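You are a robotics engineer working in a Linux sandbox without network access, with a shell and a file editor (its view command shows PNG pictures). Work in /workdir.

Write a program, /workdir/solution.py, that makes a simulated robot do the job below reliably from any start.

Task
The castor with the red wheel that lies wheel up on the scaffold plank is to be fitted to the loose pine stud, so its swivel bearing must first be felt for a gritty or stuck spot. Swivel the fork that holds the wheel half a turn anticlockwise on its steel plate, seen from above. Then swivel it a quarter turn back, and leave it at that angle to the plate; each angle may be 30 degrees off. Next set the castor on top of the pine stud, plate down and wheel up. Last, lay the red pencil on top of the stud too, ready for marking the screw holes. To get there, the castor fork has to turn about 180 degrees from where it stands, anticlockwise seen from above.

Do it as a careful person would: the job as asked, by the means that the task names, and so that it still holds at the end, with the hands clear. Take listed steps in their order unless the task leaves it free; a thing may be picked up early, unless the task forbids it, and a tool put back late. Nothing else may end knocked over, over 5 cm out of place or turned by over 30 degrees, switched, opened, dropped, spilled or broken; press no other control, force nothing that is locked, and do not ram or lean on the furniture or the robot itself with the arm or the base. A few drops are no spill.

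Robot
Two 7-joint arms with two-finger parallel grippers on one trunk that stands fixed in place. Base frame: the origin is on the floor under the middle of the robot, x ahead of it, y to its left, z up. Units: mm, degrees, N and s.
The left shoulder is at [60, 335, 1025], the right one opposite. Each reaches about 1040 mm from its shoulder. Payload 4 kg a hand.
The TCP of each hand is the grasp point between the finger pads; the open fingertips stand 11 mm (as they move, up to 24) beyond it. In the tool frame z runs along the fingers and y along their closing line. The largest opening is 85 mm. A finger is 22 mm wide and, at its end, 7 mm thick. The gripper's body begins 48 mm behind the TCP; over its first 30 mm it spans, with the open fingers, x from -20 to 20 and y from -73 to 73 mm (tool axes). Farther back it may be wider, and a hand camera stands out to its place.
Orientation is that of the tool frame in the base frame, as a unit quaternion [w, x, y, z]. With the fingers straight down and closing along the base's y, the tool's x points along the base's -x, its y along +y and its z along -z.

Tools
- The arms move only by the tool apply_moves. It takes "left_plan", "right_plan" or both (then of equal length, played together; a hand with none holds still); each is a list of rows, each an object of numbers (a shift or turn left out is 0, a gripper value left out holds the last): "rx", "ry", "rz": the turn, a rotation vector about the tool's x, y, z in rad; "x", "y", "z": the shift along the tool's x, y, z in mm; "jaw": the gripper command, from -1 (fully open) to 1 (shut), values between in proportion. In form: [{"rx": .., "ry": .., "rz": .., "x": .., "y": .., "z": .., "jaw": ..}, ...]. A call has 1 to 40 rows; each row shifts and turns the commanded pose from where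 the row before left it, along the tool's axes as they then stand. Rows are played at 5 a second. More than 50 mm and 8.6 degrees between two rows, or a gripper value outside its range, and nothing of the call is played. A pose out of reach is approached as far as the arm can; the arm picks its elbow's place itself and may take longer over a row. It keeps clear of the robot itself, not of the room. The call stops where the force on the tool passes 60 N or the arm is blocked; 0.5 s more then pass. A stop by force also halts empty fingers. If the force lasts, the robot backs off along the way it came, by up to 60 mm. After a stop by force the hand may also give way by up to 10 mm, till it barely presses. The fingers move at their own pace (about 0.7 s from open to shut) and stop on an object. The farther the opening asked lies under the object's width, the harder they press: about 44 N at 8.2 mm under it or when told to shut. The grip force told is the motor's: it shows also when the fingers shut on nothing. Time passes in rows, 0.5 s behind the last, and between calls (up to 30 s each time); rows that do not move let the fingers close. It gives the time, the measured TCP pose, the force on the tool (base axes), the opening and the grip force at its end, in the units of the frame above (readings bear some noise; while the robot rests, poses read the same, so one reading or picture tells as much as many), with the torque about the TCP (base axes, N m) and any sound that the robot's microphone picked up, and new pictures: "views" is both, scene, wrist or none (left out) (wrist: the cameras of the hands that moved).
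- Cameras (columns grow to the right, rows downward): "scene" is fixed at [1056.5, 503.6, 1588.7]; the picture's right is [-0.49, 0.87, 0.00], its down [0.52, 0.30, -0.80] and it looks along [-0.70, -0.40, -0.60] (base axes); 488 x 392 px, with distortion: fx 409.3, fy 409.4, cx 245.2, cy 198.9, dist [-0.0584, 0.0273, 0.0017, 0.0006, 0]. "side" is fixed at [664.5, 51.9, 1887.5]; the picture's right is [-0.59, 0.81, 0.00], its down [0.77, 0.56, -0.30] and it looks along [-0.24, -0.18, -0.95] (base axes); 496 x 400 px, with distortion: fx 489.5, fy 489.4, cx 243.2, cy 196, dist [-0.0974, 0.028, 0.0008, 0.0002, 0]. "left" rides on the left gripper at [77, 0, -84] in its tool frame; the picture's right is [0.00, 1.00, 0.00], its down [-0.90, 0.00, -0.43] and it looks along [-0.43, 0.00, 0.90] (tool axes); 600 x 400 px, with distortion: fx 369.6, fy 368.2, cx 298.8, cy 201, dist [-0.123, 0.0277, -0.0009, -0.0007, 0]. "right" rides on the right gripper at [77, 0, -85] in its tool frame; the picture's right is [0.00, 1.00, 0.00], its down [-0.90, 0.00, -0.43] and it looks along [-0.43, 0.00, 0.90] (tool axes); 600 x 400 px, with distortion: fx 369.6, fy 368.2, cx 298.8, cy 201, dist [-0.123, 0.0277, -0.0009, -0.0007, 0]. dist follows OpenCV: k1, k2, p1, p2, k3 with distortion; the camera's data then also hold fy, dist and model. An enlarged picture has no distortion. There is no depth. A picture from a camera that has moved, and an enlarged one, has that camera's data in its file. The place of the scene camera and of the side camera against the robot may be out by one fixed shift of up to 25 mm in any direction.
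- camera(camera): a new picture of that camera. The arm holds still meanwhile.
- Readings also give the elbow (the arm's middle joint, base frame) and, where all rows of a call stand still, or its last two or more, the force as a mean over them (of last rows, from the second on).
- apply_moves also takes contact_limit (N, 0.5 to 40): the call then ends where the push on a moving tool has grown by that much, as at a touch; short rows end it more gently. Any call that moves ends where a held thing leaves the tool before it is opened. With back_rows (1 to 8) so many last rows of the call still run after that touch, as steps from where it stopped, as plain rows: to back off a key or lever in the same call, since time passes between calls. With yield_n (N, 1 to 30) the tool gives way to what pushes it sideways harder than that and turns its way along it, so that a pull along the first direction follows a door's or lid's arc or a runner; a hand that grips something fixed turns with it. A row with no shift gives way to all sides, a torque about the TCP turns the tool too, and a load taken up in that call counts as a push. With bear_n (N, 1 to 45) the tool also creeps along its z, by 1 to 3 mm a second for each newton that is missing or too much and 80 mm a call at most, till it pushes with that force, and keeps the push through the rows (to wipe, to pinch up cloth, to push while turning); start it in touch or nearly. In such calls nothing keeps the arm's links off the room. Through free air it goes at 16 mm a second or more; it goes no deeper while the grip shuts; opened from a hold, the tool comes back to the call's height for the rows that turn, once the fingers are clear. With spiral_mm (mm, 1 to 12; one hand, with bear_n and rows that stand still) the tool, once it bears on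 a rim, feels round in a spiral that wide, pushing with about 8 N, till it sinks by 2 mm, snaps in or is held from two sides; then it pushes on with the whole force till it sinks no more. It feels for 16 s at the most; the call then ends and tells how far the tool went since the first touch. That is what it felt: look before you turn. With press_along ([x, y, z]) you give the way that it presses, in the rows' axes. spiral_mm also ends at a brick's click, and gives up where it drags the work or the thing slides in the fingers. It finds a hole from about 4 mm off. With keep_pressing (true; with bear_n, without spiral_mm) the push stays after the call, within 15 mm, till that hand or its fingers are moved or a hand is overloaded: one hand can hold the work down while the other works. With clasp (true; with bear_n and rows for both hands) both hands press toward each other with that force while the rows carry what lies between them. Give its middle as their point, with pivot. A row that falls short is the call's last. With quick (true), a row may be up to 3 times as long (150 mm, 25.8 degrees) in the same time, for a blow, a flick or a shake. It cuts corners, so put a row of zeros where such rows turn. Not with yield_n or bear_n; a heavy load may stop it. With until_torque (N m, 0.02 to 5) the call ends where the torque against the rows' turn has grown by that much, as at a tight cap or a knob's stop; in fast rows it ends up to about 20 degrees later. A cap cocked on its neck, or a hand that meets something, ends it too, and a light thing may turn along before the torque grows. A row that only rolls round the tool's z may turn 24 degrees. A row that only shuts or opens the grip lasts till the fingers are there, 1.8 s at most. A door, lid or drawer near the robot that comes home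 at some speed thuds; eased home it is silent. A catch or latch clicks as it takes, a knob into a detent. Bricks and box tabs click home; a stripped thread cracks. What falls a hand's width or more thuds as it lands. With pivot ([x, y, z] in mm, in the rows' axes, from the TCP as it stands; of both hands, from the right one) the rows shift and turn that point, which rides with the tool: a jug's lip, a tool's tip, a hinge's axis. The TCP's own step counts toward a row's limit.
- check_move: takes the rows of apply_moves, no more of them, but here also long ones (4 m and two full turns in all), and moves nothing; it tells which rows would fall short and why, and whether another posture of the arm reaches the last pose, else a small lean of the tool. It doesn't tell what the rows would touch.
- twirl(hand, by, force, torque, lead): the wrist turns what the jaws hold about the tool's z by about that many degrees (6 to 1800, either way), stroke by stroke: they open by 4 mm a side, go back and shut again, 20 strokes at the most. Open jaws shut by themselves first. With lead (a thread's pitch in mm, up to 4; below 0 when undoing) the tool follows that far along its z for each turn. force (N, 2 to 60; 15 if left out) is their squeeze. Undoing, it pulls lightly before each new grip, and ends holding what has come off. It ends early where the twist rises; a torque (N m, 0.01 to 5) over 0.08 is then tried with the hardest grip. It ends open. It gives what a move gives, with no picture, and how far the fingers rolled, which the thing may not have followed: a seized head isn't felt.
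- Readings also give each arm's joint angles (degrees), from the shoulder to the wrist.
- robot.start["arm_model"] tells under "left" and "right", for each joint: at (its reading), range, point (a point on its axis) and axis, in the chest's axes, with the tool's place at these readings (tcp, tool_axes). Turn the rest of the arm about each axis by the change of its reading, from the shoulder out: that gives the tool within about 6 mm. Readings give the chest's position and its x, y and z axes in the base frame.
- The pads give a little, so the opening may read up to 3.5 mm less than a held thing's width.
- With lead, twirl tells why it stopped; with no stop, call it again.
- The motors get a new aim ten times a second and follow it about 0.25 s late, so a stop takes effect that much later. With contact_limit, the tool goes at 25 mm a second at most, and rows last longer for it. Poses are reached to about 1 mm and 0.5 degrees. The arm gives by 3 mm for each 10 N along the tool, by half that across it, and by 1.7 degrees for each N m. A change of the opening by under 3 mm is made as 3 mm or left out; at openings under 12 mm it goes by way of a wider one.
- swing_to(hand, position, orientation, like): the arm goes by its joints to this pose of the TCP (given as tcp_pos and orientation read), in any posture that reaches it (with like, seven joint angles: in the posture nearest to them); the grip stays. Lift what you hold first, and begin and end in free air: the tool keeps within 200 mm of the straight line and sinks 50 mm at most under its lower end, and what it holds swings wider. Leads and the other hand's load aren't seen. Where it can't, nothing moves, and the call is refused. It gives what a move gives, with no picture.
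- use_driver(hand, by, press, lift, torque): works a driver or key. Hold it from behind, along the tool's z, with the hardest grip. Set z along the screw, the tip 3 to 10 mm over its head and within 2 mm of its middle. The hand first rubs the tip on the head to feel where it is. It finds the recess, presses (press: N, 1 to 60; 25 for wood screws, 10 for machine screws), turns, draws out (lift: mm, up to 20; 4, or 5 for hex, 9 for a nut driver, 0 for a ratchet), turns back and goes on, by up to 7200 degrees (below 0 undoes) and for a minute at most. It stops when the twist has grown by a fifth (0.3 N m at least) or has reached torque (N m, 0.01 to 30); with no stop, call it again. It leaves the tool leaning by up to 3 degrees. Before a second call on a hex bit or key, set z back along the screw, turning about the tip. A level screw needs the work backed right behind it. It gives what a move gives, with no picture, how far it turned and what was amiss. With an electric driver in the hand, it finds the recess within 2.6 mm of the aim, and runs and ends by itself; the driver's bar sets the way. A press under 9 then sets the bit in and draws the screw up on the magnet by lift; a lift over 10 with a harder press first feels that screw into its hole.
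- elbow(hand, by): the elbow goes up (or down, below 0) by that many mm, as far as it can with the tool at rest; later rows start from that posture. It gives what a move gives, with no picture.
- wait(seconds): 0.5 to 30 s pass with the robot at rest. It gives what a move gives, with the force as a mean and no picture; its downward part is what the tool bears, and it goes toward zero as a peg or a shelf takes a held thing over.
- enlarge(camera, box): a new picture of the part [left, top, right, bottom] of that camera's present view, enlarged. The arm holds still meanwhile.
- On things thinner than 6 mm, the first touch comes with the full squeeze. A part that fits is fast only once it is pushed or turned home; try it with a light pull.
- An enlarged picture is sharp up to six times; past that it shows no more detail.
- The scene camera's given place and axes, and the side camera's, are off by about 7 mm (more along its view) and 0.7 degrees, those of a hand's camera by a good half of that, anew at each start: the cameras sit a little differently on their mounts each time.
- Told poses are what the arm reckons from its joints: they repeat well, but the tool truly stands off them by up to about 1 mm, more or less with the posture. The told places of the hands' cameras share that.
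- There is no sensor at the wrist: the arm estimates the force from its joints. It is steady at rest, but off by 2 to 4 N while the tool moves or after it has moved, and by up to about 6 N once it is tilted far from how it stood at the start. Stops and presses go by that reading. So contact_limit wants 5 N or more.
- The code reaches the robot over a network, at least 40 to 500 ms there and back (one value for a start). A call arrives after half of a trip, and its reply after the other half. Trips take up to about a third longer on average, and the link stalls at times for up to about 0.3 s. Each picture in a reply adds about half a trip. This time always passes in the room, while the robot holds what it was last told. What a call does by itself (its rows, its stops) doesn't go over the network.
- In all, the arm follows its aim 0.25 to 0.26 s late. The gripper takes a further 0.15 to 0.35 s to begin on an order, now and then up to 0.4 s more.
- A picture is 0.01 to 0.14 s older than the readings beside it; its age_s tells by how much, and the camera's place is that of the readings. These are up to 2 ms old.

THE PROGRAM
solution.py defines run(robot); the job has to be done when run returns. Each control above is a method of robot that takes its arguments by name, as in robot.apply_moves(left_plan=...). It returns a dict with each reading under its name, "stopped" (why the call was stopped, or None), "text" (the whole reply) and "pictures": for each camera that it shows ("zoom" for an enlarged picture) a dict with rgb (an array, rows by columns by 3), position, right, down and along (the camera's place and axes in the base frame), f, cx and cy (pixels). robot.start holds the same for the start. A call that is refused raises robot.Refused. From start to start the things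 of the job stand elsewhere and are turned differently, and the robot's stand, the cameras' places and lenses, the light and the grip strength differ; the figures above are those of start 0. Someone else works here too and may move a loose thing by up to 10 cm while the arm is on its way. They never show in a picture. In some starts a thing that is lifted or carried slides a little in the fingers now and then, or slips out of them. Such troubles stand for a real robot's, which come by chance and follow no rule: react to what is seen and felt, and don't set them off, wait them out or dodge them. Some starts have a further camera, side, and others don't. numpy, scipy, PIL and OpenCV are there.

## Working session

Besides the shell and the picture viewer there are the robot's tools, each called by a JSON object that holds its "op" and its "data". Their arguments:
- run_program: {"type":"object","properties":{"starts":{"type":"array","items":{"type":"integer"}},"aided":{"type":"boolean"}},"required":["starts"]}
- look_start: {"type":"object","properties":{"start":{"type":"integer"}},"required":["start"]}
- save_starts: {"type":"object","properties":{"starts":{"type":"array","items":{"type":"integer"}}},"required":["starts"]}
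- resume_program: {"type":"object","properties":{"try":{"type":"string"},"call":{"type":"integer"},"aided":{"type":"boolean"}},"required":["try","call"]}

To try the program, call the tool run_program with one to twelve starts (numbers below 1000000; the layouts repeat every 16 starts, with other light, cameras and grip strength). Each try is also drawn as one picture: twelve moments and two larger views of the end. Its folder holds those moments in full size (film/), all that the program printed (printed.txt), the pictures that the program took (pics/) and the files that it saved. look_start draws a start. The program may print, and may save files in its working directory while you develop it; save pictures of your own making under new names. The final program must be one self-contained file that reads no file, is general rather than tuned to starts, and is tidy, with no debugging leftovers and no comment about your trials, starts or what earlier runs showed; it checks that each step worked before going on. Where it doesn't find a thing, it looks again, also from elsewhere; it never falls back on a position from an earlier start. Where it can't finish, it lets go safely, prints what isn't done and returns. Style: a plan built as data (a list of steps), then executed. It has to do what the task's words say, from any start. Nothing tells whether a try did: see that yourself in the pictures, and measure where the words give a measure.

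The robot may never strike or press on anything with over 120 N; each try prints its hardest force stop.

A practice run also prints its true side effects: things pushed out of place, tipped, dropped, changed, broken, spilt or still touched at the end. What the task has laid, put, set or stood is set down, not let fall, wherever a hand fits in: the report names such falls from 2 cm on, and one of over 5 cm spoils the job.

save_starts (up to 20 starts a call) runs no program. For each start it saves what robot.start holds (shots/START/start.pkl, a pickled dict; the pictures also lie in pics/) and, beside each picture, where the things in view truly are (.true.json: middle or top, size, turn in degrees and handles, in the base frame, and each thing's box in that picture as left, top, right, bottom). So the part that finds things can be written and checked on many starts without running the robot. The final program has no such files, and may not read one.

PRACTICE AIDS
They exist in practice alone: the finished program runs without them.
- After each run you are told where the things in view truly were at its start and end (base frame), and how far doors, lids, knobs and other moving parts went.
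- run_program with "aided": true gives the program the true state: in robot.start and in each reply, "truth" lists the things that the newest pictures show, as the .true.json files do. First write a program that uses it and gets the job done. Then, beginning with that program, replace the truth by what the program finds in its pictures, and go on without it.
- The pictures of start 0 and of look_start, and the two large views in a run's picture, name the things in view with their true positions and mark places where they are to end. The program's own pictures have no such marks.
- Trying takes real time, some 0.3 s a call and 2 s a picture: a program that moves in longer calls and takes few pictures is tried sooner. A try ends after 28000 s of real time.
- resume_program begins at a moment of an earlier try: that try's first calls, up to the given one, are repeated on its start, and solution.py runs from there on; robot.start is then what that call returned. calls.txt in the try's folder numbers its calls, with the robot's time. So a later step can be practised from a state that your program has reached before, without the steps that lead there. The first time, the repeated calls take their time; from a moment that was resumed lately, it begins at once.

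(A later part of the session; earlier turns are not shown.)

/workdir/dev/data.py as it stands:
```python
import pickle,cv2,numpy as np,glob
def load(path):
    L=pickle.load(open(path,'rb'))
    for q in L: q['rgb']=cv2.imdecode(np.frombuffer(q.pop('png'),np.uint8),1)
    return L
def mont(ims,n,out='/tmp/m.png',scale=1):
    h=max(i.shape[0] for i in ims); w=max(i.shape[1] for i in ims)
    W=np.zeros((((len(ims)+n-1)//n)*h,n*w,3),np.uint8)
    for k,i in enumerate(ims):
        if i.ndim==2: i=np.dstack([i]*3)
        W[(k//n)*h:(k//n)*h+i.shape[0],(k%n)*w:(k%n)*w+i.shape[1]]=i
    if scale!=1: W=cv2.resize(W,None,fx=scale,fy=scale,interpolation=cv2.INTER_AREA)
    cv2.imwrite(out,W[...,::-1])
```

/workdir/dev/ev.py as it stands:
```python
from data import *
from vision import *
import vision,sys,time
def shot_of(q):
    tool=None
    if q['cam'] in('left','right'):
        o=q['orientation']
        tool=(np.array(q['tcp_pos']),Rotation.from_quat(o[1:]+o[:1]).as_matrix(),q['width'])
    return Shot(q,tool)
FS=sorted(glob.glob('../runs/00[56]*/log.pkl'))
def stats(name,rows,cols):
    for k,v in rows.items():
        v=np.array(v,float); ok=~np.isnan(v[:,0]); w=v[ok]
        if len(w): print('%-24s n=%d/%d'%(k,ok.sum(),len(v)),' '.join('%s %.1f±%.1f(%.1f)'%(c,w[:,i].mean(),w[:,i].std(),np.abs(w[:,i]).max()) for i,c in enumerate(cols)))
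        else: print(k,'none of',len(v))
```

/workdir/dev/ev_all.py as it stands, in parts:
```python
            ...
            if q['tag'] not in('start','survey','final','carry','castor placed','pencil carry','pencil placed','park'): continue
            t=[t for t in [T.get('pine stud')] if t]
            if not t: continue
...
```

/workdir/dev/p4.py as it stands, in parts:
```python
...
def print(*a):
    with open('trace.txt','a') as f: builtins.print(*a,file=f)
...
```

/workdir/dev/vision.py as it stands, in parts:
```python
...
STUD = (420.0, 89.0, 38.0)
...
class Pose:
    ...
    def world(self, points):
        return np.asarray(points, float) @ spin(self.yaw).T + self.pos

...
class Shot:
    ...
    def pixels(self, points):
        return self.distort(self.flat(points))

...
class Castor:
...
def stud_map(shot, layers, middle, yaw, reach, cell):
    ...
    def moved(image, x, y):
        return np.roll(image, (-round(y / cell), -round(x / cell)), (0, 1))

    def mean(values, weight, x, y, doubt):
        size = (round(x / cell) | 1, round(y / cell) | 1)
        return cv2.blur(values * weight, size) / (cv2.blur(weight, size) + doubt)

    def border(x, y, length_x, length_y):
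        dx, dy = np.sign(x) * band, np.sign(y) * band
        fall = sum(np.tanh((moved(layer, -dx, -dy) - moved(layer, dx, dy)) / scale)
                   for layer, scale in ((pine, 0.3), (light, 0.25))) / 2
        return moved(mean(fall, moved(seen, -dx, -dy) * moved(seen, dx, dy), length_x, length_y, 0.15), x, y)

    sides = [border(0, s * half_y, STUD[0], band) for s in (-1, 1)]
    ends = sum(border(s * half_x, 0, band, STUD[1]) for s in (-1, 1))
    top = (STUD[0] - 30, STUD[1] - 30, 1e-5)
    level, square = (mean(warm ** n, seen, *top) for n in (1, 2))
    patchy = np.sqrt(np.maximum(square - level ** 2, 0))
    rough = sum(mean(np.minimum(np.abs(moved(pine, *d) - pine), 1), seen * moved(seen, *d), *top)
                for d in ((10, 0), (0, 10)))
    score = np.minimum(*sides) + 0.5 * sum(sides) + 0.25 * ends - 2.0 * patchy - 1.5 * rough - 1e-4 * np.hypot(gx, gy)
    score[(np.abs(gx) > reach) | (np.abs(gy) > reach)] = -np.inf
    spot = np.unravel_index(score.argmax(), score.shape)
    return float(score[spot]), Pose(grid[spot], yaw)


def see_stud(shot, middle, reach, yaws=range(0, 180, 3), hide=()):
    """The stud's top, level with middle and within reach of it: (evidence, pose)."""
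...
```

View /tmp/m.png

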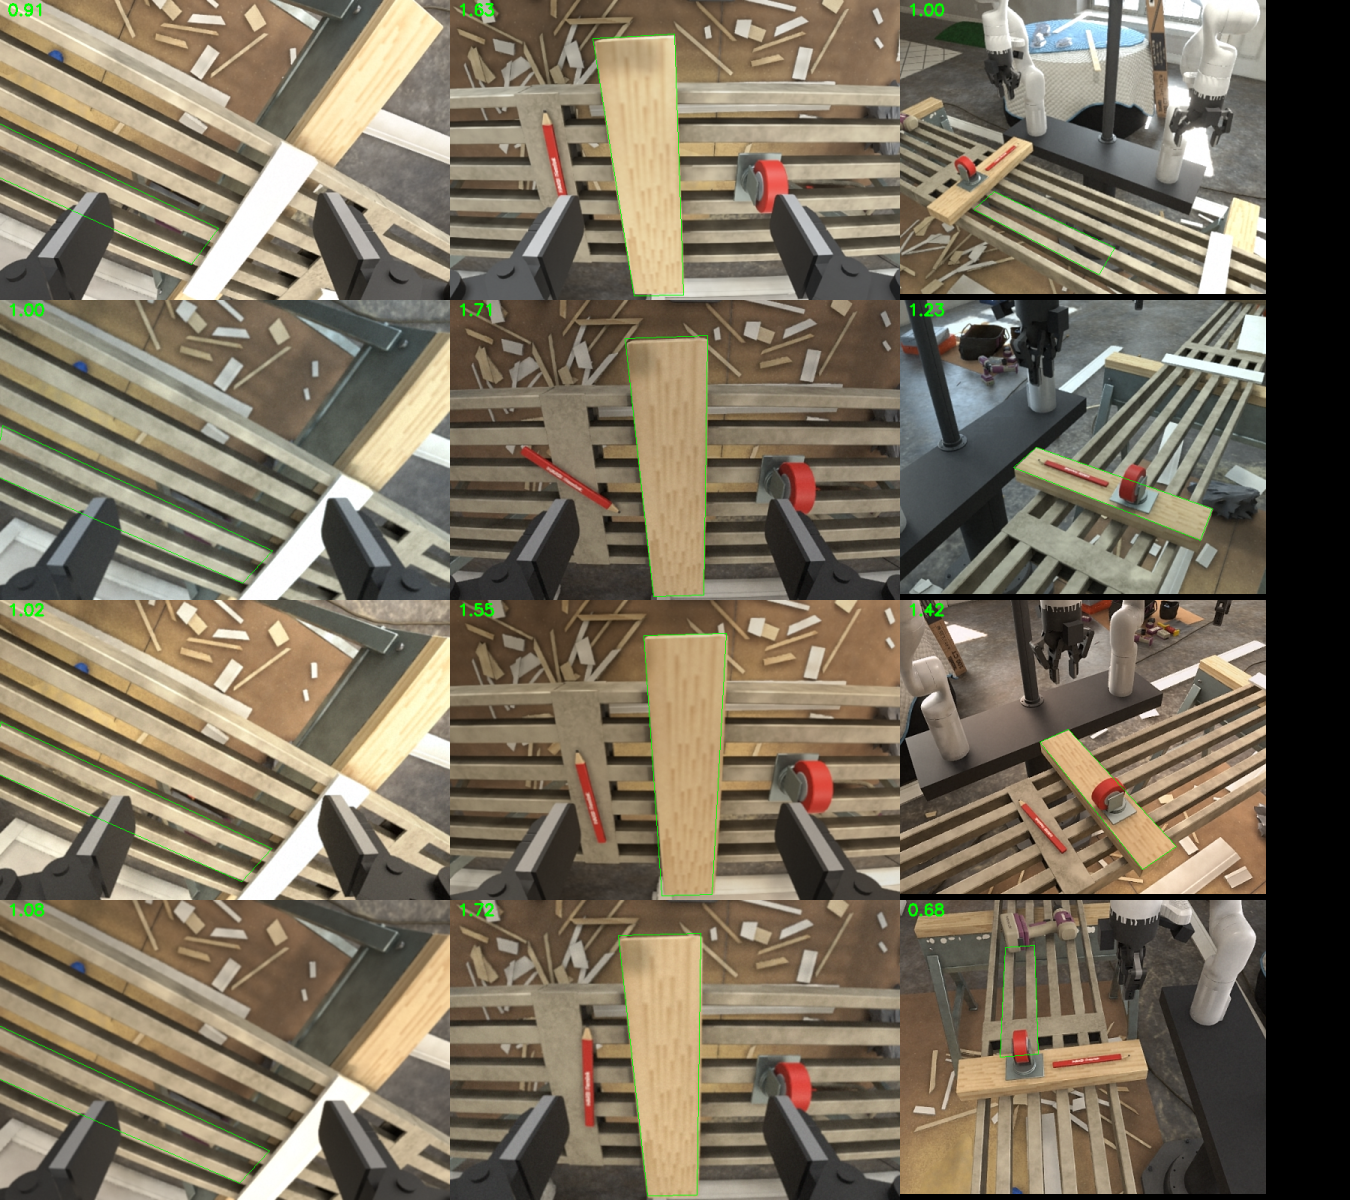

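```bash
cd /workdir/dev; python3 - <<'E'
s=open('vision.py').read()
old=s[s.index("    top = (STUD[0] - 30"):s.index("    score[(np.abs(gx) > reach)")]
new='''    top = (STUD[0] - 30, STUD[1] - 30, 1e-5)
    level, square = (mean(warm ** n, seen, *top) for n in (1, 2))
    patchy = np.sqrt(np.maximum(square - level ** 2, 0))
    striped = sum(mean(np.minimum(np.abs(moved(pine, *d) - moved(pine, *-d)), 1),
                       moved(seen, *d) * moved(seen, *-d), *top) for d in 8 * np.eye(2))
    score = np.minimum(*sides) + 0.5 * sum(sides) + 0.25 * ends - 2.0 * patchy - 2.5 * striped
    score -= 1e-4 * np.hypot(gx, gy)
'''
s=s.replace(old,new)
open('vision.py','w').write(s)
E
time python3 ev_all.py stud
```

```text
miss start0/ start left 0.57 114.0 | miss start0/ park 0.38 98.25 | miss start2/ park 0.19 41.25 | miss start2/ pencil carry 0.17 -157.0 | miss start4/ park 0.35 79.5 | miss start4/ pencil carry 0.16 -169.75 | miss start6/ park 0.39 99.0 | miss start17 start left 0.36 89.25 | miss start17 park 0.26 21.75 | miss start19 park 0.38 99.75 | miss start19 pencil carry 0.37 -151.0 | miss start21 park 0.4 90.0 | miss start23 start left 0.25 170.25 | miss start23 park 0.38 79.5 | miss start23 pencil carry 0.28 -166.75 | miss start24 park 0.22 101.25 | miss start24 pencil carry 0.18 -159.25 | miss start26 park 0.2 83.25 | miss start26 pencil carry 0.26 -167.5 | miss start27 park 0.09 97.5 | miss start27 pencil carry 0.22 -148.0 | miss start28 park 0.35 80.25 | miss start28 pencil carry 0.28 -149.5 | miss start29 park 0.39 99.0 | miss start29 pencil carry 0.28 -166.0 | miss start31 park 0.39 99.75 | miss start31 pencil carry 0.32 -148.0 | start scene              n=14/14 along 3.4±21.0(59.9) across -6.5±11.3(25.1) yaw -0.1±0.4(0.5) ev*10 16.4±2.5(18.7)
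start right              n=14/14 along -2.6±26.9(85.1) across 2.8±4.9(10.6) yaw 0.1±0.6(1.0) ev*10 13.0±2.1(16.2)
start left               n=11/14 along -70.2±41.7(135.3) across -0.7±5.8(11.4) yaw 0.3±1.1(2.5) ev*10 8.2±2.1(11.8)
start side               n=14/14 along -13.8±25.7(90.2) across 4.7±6.2(18.1) yaw -0.1±0.4(0.5) ev*10 15.3±2.5(18.9)
park none of 14
survey                   n=14/14 along -7.1±39.3(148.7) across 1.6±3.2(7.3) yaw -0.1±0.4(0.5) ev*10 16.0±1.5(18.0)
carry                    n=14/14 along 2.4±3.9(8.6) across 0.2±5.1(8.4) yaw 0.0±0.6(0.8) ev*10 12.1±1.3(13.8)
castor placed            n=14/14 along 0.5±3.7(7.6) across 0.1±4.4(7.6) yaw 0.0±0.6(0.8) ev*10 14.7±0.7(16.0)
pencil carry             n=4/14 along -93.6±31.9(114.8) across -3.7±13.6(18.9) yaw 0.9±4.6(6.8) ev*10 3.6±1.5(5.9)
pencil placed            n=14/14 along 4.7±50.1(86.1) across 1.4±2.8(5.1) yaw -0.1±0.4(0.8) ev*10 7.7±0.6(8.7)
final                    n=14/14 along 3.1±3.1(8.2) across 2.2±3.0(6.7) yaw -0.2±0.4(0.5) ev*10 13.0±1.0(14.7)
final scene              n=14/14 along 9.5±13.1(31.9) across -6.7±11.2(25.1) yaw -0.1±0.4(0.5) ev*10 14.6±1.8(17.6)
0.5092423416319347
real	1m25.917s
user	1m25.260s
sys	0m0.824s
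```

```bash
cd /workdir/dev; cat > t1.py <<'E'
from ev import *
ims=[]
for f in FS:
    for q in load(f):
        if q['tag']=='survey':
            s=shot_of(q); e,P=see_stud(s,np.array([520,0,900.]),450)
            c=np.array(q['truth']['pine stud']['centre'])
            print(f[12:19],round(e,2),(P.pos-c).round())
            if abs(P.pos[0]-c[0])>20 or e<1.45:
              im=q['rgb'].copy()
              ring=P.world([(-210,-44,0),(210,-44,0),(210,44,0),(-210,44,0)])
              cv2.polylines(im,[s.pixels(ring).astype(np.int32)],True,(0,255,0),1)
              cv2.putText(im,'%.2f'%e,(10,20),0,.7,(0,255,0),2)
              ims.append(im)
mont(ims,2)
E
python3 t1.py
```

```text
start0/ 1.57 [-2.  3. 21.]
start2/ 1.68 [-3.  3. 21.]
start4/ 1.36 [149.   3.  21.]
start6/ 1.66 [-2. -2. 21.]
start17 1.71 [-2.  1. 21.]
start19 1.67 [-4.  2. 21.]
start21 1.52 [-4. -1. 21.]
start23 1.64 [-4. -5. 21.]
start24 1.22 [-7. -3. 21.]
start26 1.55 [-6. -7. 21.]
start27 1.78 [-4.  0. 21.]
start28 1.64 [ 1. -1. 21.]
start29 1.68 [-5. -7. 21.]
start31 1.8 [-6. -3. 21.]
```

View /tmp/m.png

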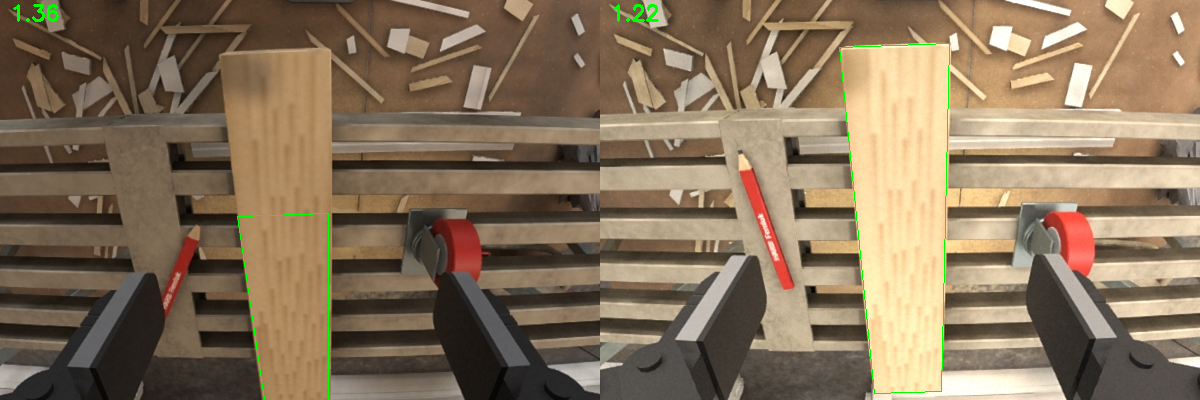

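```bash
cd /workdir/dev; sed -i 's/0.25 \* ends - 2.0 \* patchy - 2.5 \* striped/0.5 * ends - 1.0 * patchy - 2.5 * striped/' vision.py; time python3 ev_all.py stud
```

```text
miss start0/ start left 0.63 114.75 | miss start0/ park 0.4 98.25 | miss start0/ pencil carry 0.46 -152.5 | miss start2/ park 0.38 159.75 | miss start2/ pencil carry 0.41 -184.0 | miss start4/ park 0.45 79.5 | miss start4/ pencil carry 0.4 -189.25 | miss start6/ park 0.47 175.5 | miss start6/ pencil carry 0.41 -186.25 | miss start17 start left 0.53 88.5 | miss start17 park 0.46 6.75 | miss start17 pencil carry 0.45 -154.75 | miss start19 park 0.42 177.0 | miss start19 pencil carry 0.41 -193.0 | miss start21 park 0.58 90.0 | miss start23 start left 0.39 174.75 | miss start23 park 0.43 156.0 | miss start23 pencil carry 0.36 -154.75 | miss start24 park 0.35 97.5 | miss start24 pencil carry 0.27 -155.5 | miss start26 park 0.32 96.0 | miss start26 pencil carry 0.38 -172.0 | miss start27 park 0.42 162.75 | miss start27 pencil carry 0.38 -185.5 | miss start28 park 0.39 176.25 | miss start28 pencil carry 0.4 -185.5 | miss start29 start left 0.5 90.0 | miss start29 park 0.51 90.0 | miss start29 pencil carry 0.4 -186.25 | miss start31 park 0.5 90.75 | miss start31 pencil carry 0.39 -178.0 | start scene              n=14/14 along 9.4±9.5(30.1) across -6.7±11.3(25.1) yaw -0.1±0.4(0.5) ev*10 19.6±2.9(23.2)
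start right              n=14/14 along -9.2±23.8(85.1) across 2.7±4.9(10.4) yaw 0.1±0.6(1.0) ev*10 15.0±3.1(19.6)
start left               n=10/14 along -54.0±75.1(140.8) across -1.5±5.6(11.4) yaw 0.5±1.2(2.5) ev*10 9.3±2.1(13.6)
start side               n=14/14 along -14.4±26.6(90.3) across 4.8±6.1(18.1) yaw -0.1±0.4(0.5) ev*10 18.3±3.1(23.0)
park none of 14
survey                   n=14/14 along 3.9±2.0(6.9) across 1.4±3.0(6.4) yaw -0.1±0.4(0.5) ev*10 19.5±1.5(22.0)
carry                    n=14/14 along 2.8±4.2(10.1) across 0.2±5.1(8.4) yaw 0.0±0.6(0.8) ev*10 14.2±1.3(16.0)
castor placed            n=14/14 along 0.2±3.5(7.4) across 0.4±4.5(7.6) yaw 0.0±0.6(0.8) ev*10 17.1±0.6(18.3)
pencil carry             n=1/14 along -38.5±0.0(38.5) across -5.2±0.0(5.2) yaw 1.5±0.0(1.5) ev*10 6.5±0.0(6.5)
pencil placed            n=14/14 along 13.3±53.7(91.6) across 1.6±3.1(6.5) yaw -0.2±0.5(0.8) ev*10 8.1±0.7(9.0)
final                    n=14/14 along 2.9±2.7(6.7) across 1.9±2.9(6.7) yaw -0.1±0.4(0.5) ev*10 16.1±1.3(18.7)
final scene              n=14/14 along 9.6±13.0(31.9) across -6.8±11.2(25.1) yaw -0.1±0.4(0.5) ev*10 18.0±2.2(21.6)
0.5128136050133478
real	1m26.531s
user	1m25.518s
sys	0m1.103s
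```

```bash
cd /workdir; python3 - <<'E'
import json,pickle,glob,numpy as np
for s in range(16):
    d=pickle.load(open(f'shots/{s}/start.pkl','rb')); th={}
    for f in glob.glob(f'shots/{s}/pics/*.true.json'):
        for t in json.load(open(f))['things']: th.setdefault(t['name'],t)
    r=lambda v:[int(round(x)) for x in v]
    p=th['carpenter pencil'];S=th['pine stud']
    print(s,'L',r(d['left_tcp_pos']),round(d['left_joint angles'][6]),'R',r(d['right_tcp_pos']),round(d['right_joint angles'][6]),'chest',r(d['chest position']),round(np.degrees(d['chest axes'][0][1]),1),'stud',r(S['centre']),S['yaw'],'pen',r(np.array(p['centre'])-S['centre']),round(p['yaw']),list(d['pictures']))
print([k for k in d]); print(d['arm_model']['left'])
E
cut -c1-150 runs/005_start0/trace.txt | sed -n 8,32p
```

```text
0 L [481, 551, 1058] -138 R [446, -310, 1081] 150 chest [0, 0, 1025] -0.0 stud [530, -180, 879] -178.0 pen [-33, -140, -15] 180 ['scene', 'right', 'left', 'side']
1 L [426, 171, 1064] 149 R [416, -198, 1095] 141 chest [0, 0, 1025] -0.0 stud [530, -30, 879] -178.0 pen [115, -151, -15] 28 ['scene', 'right', 'left', 'side']
2 L [418, 191, 1131] 151 R [426, -175, 1070] 143 chest [0, 0, 1025] 0.0 stud [530, -30, 879] -178.0 pen [75, -138, -15] -177 ['scene', 'right', 'left', 'side']
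3 L [440, 137, 1053] 142 R [419, -190, 1114] 142 chest [0, 0, 1025] 0.0 stud [530, -80, 879] -178.0 pen [97, -139, -15] 171 ['scene', 'right', 'left', 'side']
4 L [420, 186, 1101] 153 R [464, -283, 1064] 141 chest [0, 0, 1025] -0.0 stud [530, -80, 879] -178.0 pen [40, -133, -15] 153 ['scene', 'right', 'left', 'side']
5 L [444, 119, 1114] 144 R [390, -246, 1155] 133 chest [0, 0, 1025] -0.0 stud [530, -80, 879] -178.0 pen [28, -149, -15] -175 ['scene', 'right', 'left', 'side']
6 L [427, 171, 1086] 142 R [410, -209, 1096] 150 chest [0, 0, 1025] -0.0 stud [530, -80, 879] -178.0 pen [-7, -154, -15] 50 ['scene', 'right', 'left', 'side']
7 L [429, 166, 1134] 149 R [413, -203, 1122] 144 chest [0, 0, 1025] 0.0 stud [530, -80, 879] -178.0 pen [89, -155, -15] -7 ['scene', 'right', 'left', 'side']
8 L [412, 204, 1130] 134 R [489, -238, 1058] 142 chest [0, 0, 1025] -0.0 stud [530, -30, 879] -178.0 pen [-27, -150, -15] -171 ['scene', 'right', 'left', 'side']
9 L [449, 100, 1090] 142 R [502, -207, 1047] 145 chest [0, 0, 1025] -0.0 stud [530, -80, 879] -178.0 pen [-33, -140, -15] 180 ['scene', 'right', 'left', 'side']
10 L [416, 197, 1089] 153 R [425, -177, 1101] 143 chest [0, 0, 1025] -0.0 stud [530, -30, 879] -178.0 pen [97, -130, -15] 175 ['scene', 'right', 'left', 'side']
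11 L [426, 174, 1105] 148 R [424, -178, 1100] 143 chest [0, 0, 1025] -0.0 stud [530, -80, 879] -178.0 pen [50, -119, -15] 3 ['scene', 'right', 'left', 'side']
12 L [442, 126, 1059] 140 R [414, -199, 1108] 141 chest [0, 0, 1025] -0.0 stud [530, -80, 879] -178.0 pen [-33, -140, -15] 180 ['scene', 'right', 'left', 'side']
13 L [425, 176, 1145] 151 R [418, -192, 1121] 146 chest [0, 0, 1025] -0.0 stud [530, -80, 879] -178.0 pen [-12, -119, -15] 174 ['scene', 'right', 'left', 'side']
14 L [364, 96, 1138] 143 R [408, -212, 1140] 146 chest [0, 0, 1025] -0.0 stud [530, -80, 879] -178.0 pen [52, -143, -15] 168 ['scene', 'right', 'left', 'side']
15 L [426, 174, 1115] 150 R [416, -197, 1139] 149 chest [0, 0, 1025] -0.0 stud [530, -80, 879] -178.0 pen [-82, -127, -15] -148 ['scene', 'right', 'left', 'side']
['stopped', 'text', 'time', 'left_tcp_pos', 'left_orientation', 'left_force', 'left_wrist_torque', 'left_width', 'left_finger_force', 'left_joint angles', 'left_elbow', 'right_tcp_pos', 'right_orientation', 'right_force', 'right_wrist_torque', 'right_width', 'right_finger_force', 'right_joint angles', 'right_elbow', 'chest position', 'chest axes', 'pictures', 'arm_model']
{'at': [0.69, 13.52, -29.24, 80.17, 6.56, 87.97, 150.49], 'range': [[-175.0, 175.0], [-126.0, 126.0], [-175.0, 175.0], [2.0, 145.0], [-175.0, 175.0], [-117.0, 117.0], [-175.0, 175.0]], 'point': [[60.0, 330.0, -128.4], [60.1, 335.4, 0.0], [109.3, 341.2, 204.5], [155.4, 335.0, 409.8], [333.7, 227.0, 403.2], [425.7, 174.7, 399.5], [425.7, 174.5, 232.1]], 'axis': [[0.0, 0.0, -1.0], [0.0121, 0.9999, 0.0], [0.2338, -0.0028, 0.9723], [0.4854, 0.8668, -0.1142], [0.87, -0.4918, -0.0351], [0.4921, 0.8705, -0.0001], [0.0003, -0.0003, -1.0]], 'slides': [False, False, False, False, False, False, False], 'tcp': [425.7, 174.5,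 90.0], 'tool_axes': [[-1.0, -0.0005, -0.0003], [-0.0005, 1.0, -0.0003], [0.0003, -0.0003, -1.0]]}cut: runs/005_start0/trace.txt: No such file or directory
```

```bash
cd /workdir; ls runs/006_start17; cut -c1-140 runs/006_start17/trace.txt | sed -n 7,32p
```

```text
calls.txt
film
film.png
log.pkl
pics
printed.txt
solution.py
trace.txt
left t 16.8 pos [520.4, 129.6, 914.2] F [-1.1, 0.5, -0.8] T [-0.05, -0.24, 0.04] w 76.5 0.0 q [-1.0, 39.8, -42.2, 85.6, 28.3, 65.5, 133.6] s
left t 18.8 pos [520.4, 129.6, 914.2] F [-1.1, 0.3, -0.4] T [-0.06, -0.22, -0.03] w 38.0 30.5 q [-1.0, 39.7, -42.2, 85.7, 28.3, 65.4, 133.6]
left t 22.3 pos [520.7, 129.8, 914.1] F [-3.3, 2.3, 12.7] T [0.02, 0.1, 0.03] w 38.0 30.7 q [7.2, 35.9, -26.9, 85.9, 17.7, 62.4, 82.1] stop 
left t 26.1 pos [520.5, 129.3, 914.0] F [-5.9, 1.8, 12.8] T [-0.14, -0.13, -0.03] w 38.0 30.8 q [25.7, 32.8, 3.7, 86.7, -2.2, 60.4, -21.4] s
left t 29.1 pos [520.9, 129.7, 913.7] F [-5.4, 2.1, 14.4] T [0.17, 0.09, -0.04] w 38.0 30.6 q [11.3, 34.6, -19.7, 86.2, 12.8, 61.2, 55.7] st
left t 30.7 pos [520.9, 130.3, 966.7] F [-0.6, -0.6, -5.2] T [0.08, -0.04, -0.17] w 38.0 30.5 q [10.6, 31.8, -20.9, 80.6, 11.2, 69.9, 57.7] 
left t 32.9 pos [590.2, -30.8, 967.5] F [-2.0, 0.9, -2.7] T [-0.16, -0.07, -0.07] w 38.0 30.6 q [28.4, 52.5, -18.2, 40.2, 14.1, 88.9, 50.2] 
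left t 35.2 pos [590.1, -30.3, 952.8] F [-0.6, 1.4, -0.8] T [-0.23, -0.09, 0.11] w 38.0 30.4 q [28.3, 52.4, -18.0, 43.1, 14.4, 86.0, 49.7] s
left t 36.5 pos [590.1, -30.3, 952.9] F [-0.2, 0.4, 0.4] T [-0.12, 0.03, 0.07] w 75.5 0.1 q [28.3, 52.5, -18.0, 43.0, 14.4, 86.1, 49.7] stop
left t 37.8 pos [589.2, -29.8, 1038.6] F [0.4, 0.6, -0.8] T [-0.08, -0.04, -0.19] w 75.5 0.0 q [30.4, 52.7, -17.4, 26.3, 14.1, 101.7, 51.5] 
left t 40.0 pos [566.7, -50.5, 1039.7] F [-0.4, 0.5, -1.1] T [-0.11, -0.03, 0.02] w 75.5 0.1 q [31.4, 52.3, -23.9, 28.0, 19.0, 101.7, 97.6] 
left t 43.9 pos [350.2, 429.1, 1130.0] F [-3.2, -1.0, -1.7] T [0.05, -0.49, -0.1] w 75.5 0.0 q [-33.0, -0.7, -13.6, 91.8, -0.1, 88.9, 169.4]
right t 47.0 pos [555.0, -174.2, 1080.7] F [1.5, -0.3, -2.1] T [0.06, 0.13, 0.02] w 85.2 0.1 q [-1.7, 33.8, -39.0, 60.2, 20.5, 92.1, 143.4] 
right t 51.8 pos [680.3, -161.7, 1009.9] F [0.2, -0.5, 0.4] T [0.14, -0.01, 0.04] w 85.2 0.0 q [13.6, 52.0, -5.9, 31.8, 4.9, 96.4, 12.3] sto
right t 54.4 pos [645.2, -179.8, 915.0] F [-0.9, -0.1, 0.7] T [0.04, -0.17, 0.12] w 36.0 0.0 q [11.0, 46.5, -6.7, 60.6, 4.7, 73.1, 12.1] sto
right t 57.3 pos [644.5, -180.7, 884.0] F [-1.1, -2.3, 0.8] T [0.38, -0.12, 0.08] w 36.0 0.0 q [11.2, 47.9, -6.4, 63.8, 5.0, 68.6, 11.4] sto
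touch at [ 644.5 -180.7  884. ]
right t 58.1 pos [645.1, -180.6, 888.2] F [-0.9, -0.5, -0.9] T [0.07, -0.24, -0.08] w 36.0 0.1 q [11.2, 47.7, -6.4, 63.3, 5.0, 69.1, 11.5] s
right t 59.4 pos [644.7, -180.7, 887.9] F [-0.5, -0.6, -0.6] T [0.08, -0.18, -0.06] w 14.0 30.8 q [11.2, 47.7, -6.4, 63.4, 5.0, 69.1, 11.5] 
right t 61.2 pos [645.1, -180.5, 947.9] F [1.3, -0.1, -1.0] T [0.02, 0.01, 0.0] w 14.0 31.3 q [11.4, 45.4, -6.5, 56.5, 4.8, 78.6, 12.3] stop
right t 65.8 pos [439.7, -179.4, 943.9] F [1.4, 0.1, -0.8] T [0.11, 0.12, -0.02] w 14.0 31.0 q [-12.5, 27.7, -49.2, 101.4, 24.0, 61.8, 136.9
right t 67.7 pos [439.9, -30.6, 943.8] F [0.1, -1.0, -0.4] T [0.28, 0.01, -0.01] w 14.0 30.6 q [10.8, 36.5, -45.7, 86.6, 27.1, 68.4, 120.8] 
right t 70.1 pos [439.9, -29.6, 924.9] F [0.5, -0.7, 0.8] T [0.21, 0.12, 0.16] w 14.0 31.1 q [11.3, 37.7, -44.9, 88.3, 28.2, 65.8, 119.8] st
right t 71.2 pos [439.9, -29.6, 924.9] F [0.4, -0.8, 0.2] T [0.24, 0.12, 0.17] w 34.8 0.0 q [11.3, 37.7, -44.9, 88.3, 28.2, 65.8, 119.8] sto
right t 72.6 pos [440.0, -30.0, 1035.3] F [1.4, 0.3, -1.9] T [0.01, 0.12, 0.04] w 34.8 0.0 q [10.8, 32.2, -48.1, 75.4, 23.4, 82.6, 125.0] st
right t 74.0 pos [380.1, -29.4, 1129.6] F [-0.1, -1.3, -1.7] T [0.3, 0.02, -0.01] w 34.8 0.0 q [13.0, 24.0, -50.1, 69.1, 18.4, 94.9, 120.9] 
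```

```bash
cd /workdir/dev; python3 ev_all.py castor 2>&1 | cut -c1-190
```

```text
false start4/ castor far [ 530. -232.  871.] 0.51 0.82 False
false start19 castor far [ 537. -174.  943.] 0.23 0.93 False
false start21 pencil far [704.  -2. 831.] 0.19 0.49 False
false start29 castor far [ 511. -143.  973.] 0.75 0.8 False
false start31 start left [ 598. -336.  732.] 0.96 0.83 False
false start31 pencil far [817. -54. 779.] 0.24 0.95 False
start scene              n=14/14 xy 33.3±18.0(66.6) z -7.2±16.1(28.8) fork 1.4±1.9(4.9) plate -1.8±4.0(12.0) ev 14.5±11.6(34.5) gap 20.4±9.4(41.4) mis 0.3±0.1(0.4)
start right              n=6/14 xy 6.7±3.1(9.4) z -3.3±5.5(11.6) fork 2.5±1.2(4.5) plate 0.2±0.7(1.0) ev 31.9±6.1(38.4) gap 43.8±5.5(50.4) mis 0.3±0.0(0.4)
start left               n=13/14 xy 5.1±2.2(9.4) z -2.0±3.9(7.9) fork -1.0±0.7(2.9) plate 0.6±0.5(1.0) ev 37.1±3.0(41.9) gap 47.0±3.6(52.1) mis 0.3±0.1(0.4)
start side               n=14/14 xy 16.3±8.6(32.1) z -34.2±21.5(70.0) fork 0.7±1.0(2.4) plate -0.1±0.9(2.0) ev 26.0±11.2(45.2) gap 36.8±7.7(48.3) mis 0.3±0.1(0.5)
survey                   n=14/14 xy 6.8±3.1(12.5) z -2.0±9.4(27.1) fork 3.2±1.6(6.9) plate 1.0±1.4(3.0) ev 28.4±5.3(35.4) gap 39.1±5.0(47.0) mis 0.5±0.2(0.8)
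castor far               n=14/14 xy 4.1±1.7(8.2) z -0.8±3.8(7.0) fork 0.2±0.3(0.7) plate -0.1±0.5(1.0) ev 49.9±2.2(53.3) gap 54.8±1.9(57.4) mis 0.3±0.0(0.4)
castor 45                n=14/14 xy 4.0±1.8(8.1) z -1.0±4.0(6.9) fork 0.4±0.5(1.0) plate -0.3±1.2(2.0) ev 28.3±2.6(32.4) gap 38.0±1.7(40.2) mis 0.3±0.0(0.3)
castor 90                n=14/14 xy 3.9±1.8(6.4) z -0.6±3.8(7.2) fork -0.0±0.3(0.7) plate -0.1±0.6(1.0) ev 46.7±4.9(53.6) gap 47.7±5.3(53.2) mis 0.3±0.0(0.4)
castor 0                 n=14/14 xy 4.1±2.2(8.8) z -0.7±3.9(6.7) fork 0.2±0.4(0.8) plate -0.1±0.5(1.0) ev 51.2±7.7(61.8) gap 47.4±4.0(53.4) mis 0.4±0.1(0.6)
castor between           n=13/14 xy 4.5±1.9(8.3) z 0.6±4.5(6.8) fork 0.2±0.4(0.8) plate 0.0±1.2(2.0) ev 33.1±12.1(48.8) gap 34.6±6.1(52.4) mis 0.5±0.2(0.9)
grip 60                  n=14/14 xy 4.0±1.6(7.4) z -2.8±4.7(10.0) fork 0.0±1.0(2.3) plate 0.1±1.2(3.0) ev 29.2±5.7(39.5) gap 32.6±6.8(39.6) mis 0.3±0.1(0.4)
grip 180                 n=14/14 xy 4.0±2.0(7.5) z -1.6±5.0(9.6) fork 0.1±1.1(2.4) plate 0.1±1.2(2.0) ev 27.1±6.0(38.2) gap 31.7±4.7(41.6) mis 0.2±0.0(0.3)
grip 90                  n=14/14 xy 4.1±1.7(6.9) z -1.9±4.8(10.0) fork 0.6±1.3(3.2) plate 0.2±0.9(2.0) ev 26.8±6.8(39.9) gap 24.0±7.1(38.9) mis 0.2±0.1(0.4)
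lift                     n=14/14 xy 3.9±1.7(7.1) z -1.6±4.5(8.2) fork 0.4±0.9(2.4) plate -0.1±0.6(1.0) ev 26.1±8.4(37.6) gap 27.3±8.6(37.2) mis 0.2±0.1(0.4)
carry                    n=14/14 xy 4.0±2.0(7.9) z -2.0±4.9(8.3) fork 0.3±1.1(2.1) plate -0.6±0.9(2.0) ev 26.8±7.5(36.4) gap 27.0±7.7(35.8) mis 0.2±0.1(0.4)
castor placed            n=14/14 xy 4.5±2.2(9.4) z 0.3±5.2(12.8) fork -0.1±0.8(2.4) plate -0.1±0.5(1.0) ev 54.2±3.5(58.0) gap 59.9±4.6(65.3) mis 0.4±0.2(0.7)
castor placed 2          n=14/14 xy 4.2±1.7(7.5) z -0.1±3.9(7.1) fork -0.3±0.5(1.2) plate -0.4±0.7(1.0) ev 39.6±2.5(44.8) gap 39.8±2.8(43.9) mis 0.3±0.0(0.4)
pencil far               n=9/14 xy 6.6±7.6(27.6) z -5.1±8.2(18.4) fork 7.1±21.9(68.8) plate -9.3±25.0(80.0) ev 23.2±15.6(36.7) gap 29.0±15.3(43.7) mis 0.4±0.1(0.6)
final                    n=14/14 xy 4.6±2.4(10.3) z -1.7±5.9(13.5) fork -0.4±1.0(1.8) plate -0.6±1.3(2.0) ev 39.3±5.7(46.5) gap 39.8±5.5(46.6) mis 0.3±0.0(0.3)
final scene              n=14/14 xy 25.8±12.1(48.4) z -5.5±12.0(25.7) fork 1.8±2.0(5.2) plate 0.7±0.9(2.0) ev 35.8±10.1(51.4) gap 45.9±10.4(62.9) mis 0.3±0.1(0.4)
0.2544089845248631
```

```bash
cd /workdir/dev; python3 ev_all.py pencil 2>&1 | cut -c1-190
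```

```text
false start2/ start left [ 723. -169.  859.] 0.68 0.73
false start2/ pencil hover [715.  36. 867.] 0.62 0.75
false start4/ pencil lift [ 654. -106.  929.] 0.81 0.86
false start4/ pencil lift [ 678. -105.  929.] 0.32 0.9
false start31 pencil far [645. -95. 867.] 0.43 0.85
start scene              n=13/14 along 1.7±11.6(21.0) across -3.5±12.0(23.7) z 3.6±4.6(15.6) yaw -0.2±0.6(1.6) mis 0.4±0.1(0.6) ov 0.7±0.1(0.9)
start right              n=14/14 along -0.4±4.1(10.7) across -0.5±3.3(6.1) z -1.6±6.1(14.8) yaw 0.1±0.5(0.8) mis 0.2±0.1(0.4) ov 0.9±0.0(1.0)
start left               n=2/14 along -43.9±3.8(47.8) across 34.4±20.3(54.8) z -27.7±21.0(48.7) yaw 0.7±0.5(1.1) mis 0.4±0.2(0.6) ov 0.8±0.0(0.8)
start side               n=13/14 along -5.2±7.9(16.1) across -0.8±9.1(19.9) z 3.3±1.5(7.8) yaw 0.1±0.5(0.9) mis 0.3±0.1(0.4) ov 0.8±0.1(0.9)
survey                   n=14/14 along -4.7±7.1(21.1) across 3.7±7.1(19.9) z -7.8±13.2(39.6) yaw 0.4±1.1(4.1) mis 0.3±0.1(0.4) ov 0.9±0.0(0.9)
pencil far               n=14/14 along -0.2±2.6(5.7) across -0.3±3.4(5.5) z -1.1±6.4(13.2) yaw 0.1±0.5(0.8) mis 0.2±0.1(0.4) ov 0.9±0.0(1.0)
pencil near              n=14/14 along -0.1±2.6(4.7) across -1.0±3.4(7.4) z 1.0±6.3(14.1) yaw 0.1±0.5(0.7) mis 0.3±0.0(0.3) ov 1.0±0.0(1.0)
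pencil hover             n=14/14 along 0.7±3.6(6.2) across -1.1±3.1(7.0) z 2.3±6.4(14.5) yaw 0.1±0.5(0.8) mis 0.2±0.0(0.3) ov 1.0±0.0(1.0)
pencil touch             n=14/14 along 1.3±2.9(6.0) across -1.2±2.9(6.9) z 2.6±5.9(13.4) yaw 0.1±0.4(0.7) mis 0.2±0.0(0.3) ov 1.0±0.0(1.0)
pencil lift              n=14/14 along 0.5±4.1(10.5) across -1.4±3.1(7.0) z 4.2±13.5(48.4) yaw -0.0±0.5(1.0) mis 0.1±0.0(0.2) ov 1.0±0.0(1.0)
pencil carry             n=14/14 along 0.5±4.0(9.1) across 1.5±6.5(23.1) z -0.7±8.4(20.7) yaw -0.1±0.4(0.7) mis 0.1±0.0(0.2) ov 1.0±0.0(1.0)
pencil placed            n=14/14 along 0.1±3.1(6.3) across 1.2±6.0(20.1) z -0.5±10.1(28.7) yaw -0.0±0.3(0.8) mis 0.2±0.0(0.2) ov 1.0±0.0(1.0)
final                    n=14/14 along -1.3±3.1(8.6) across 0.7±4.9(13.9) z -2.8±9.1(27.1) yaw -0.0±0.3(0.9) mis 0.2±0.0(0.2) ov 0.9±0.0(1.0)
final scene              n=9/14 along 4.5±14.2(26.1) across -1.9±16.9(29.2) z 0.6±5.1(13.6) yaw -0.3±0.6(1.3) mis 0.5±0.1(0.7) ov 0.6±0.1(0.9)
0.030881749123943095
```

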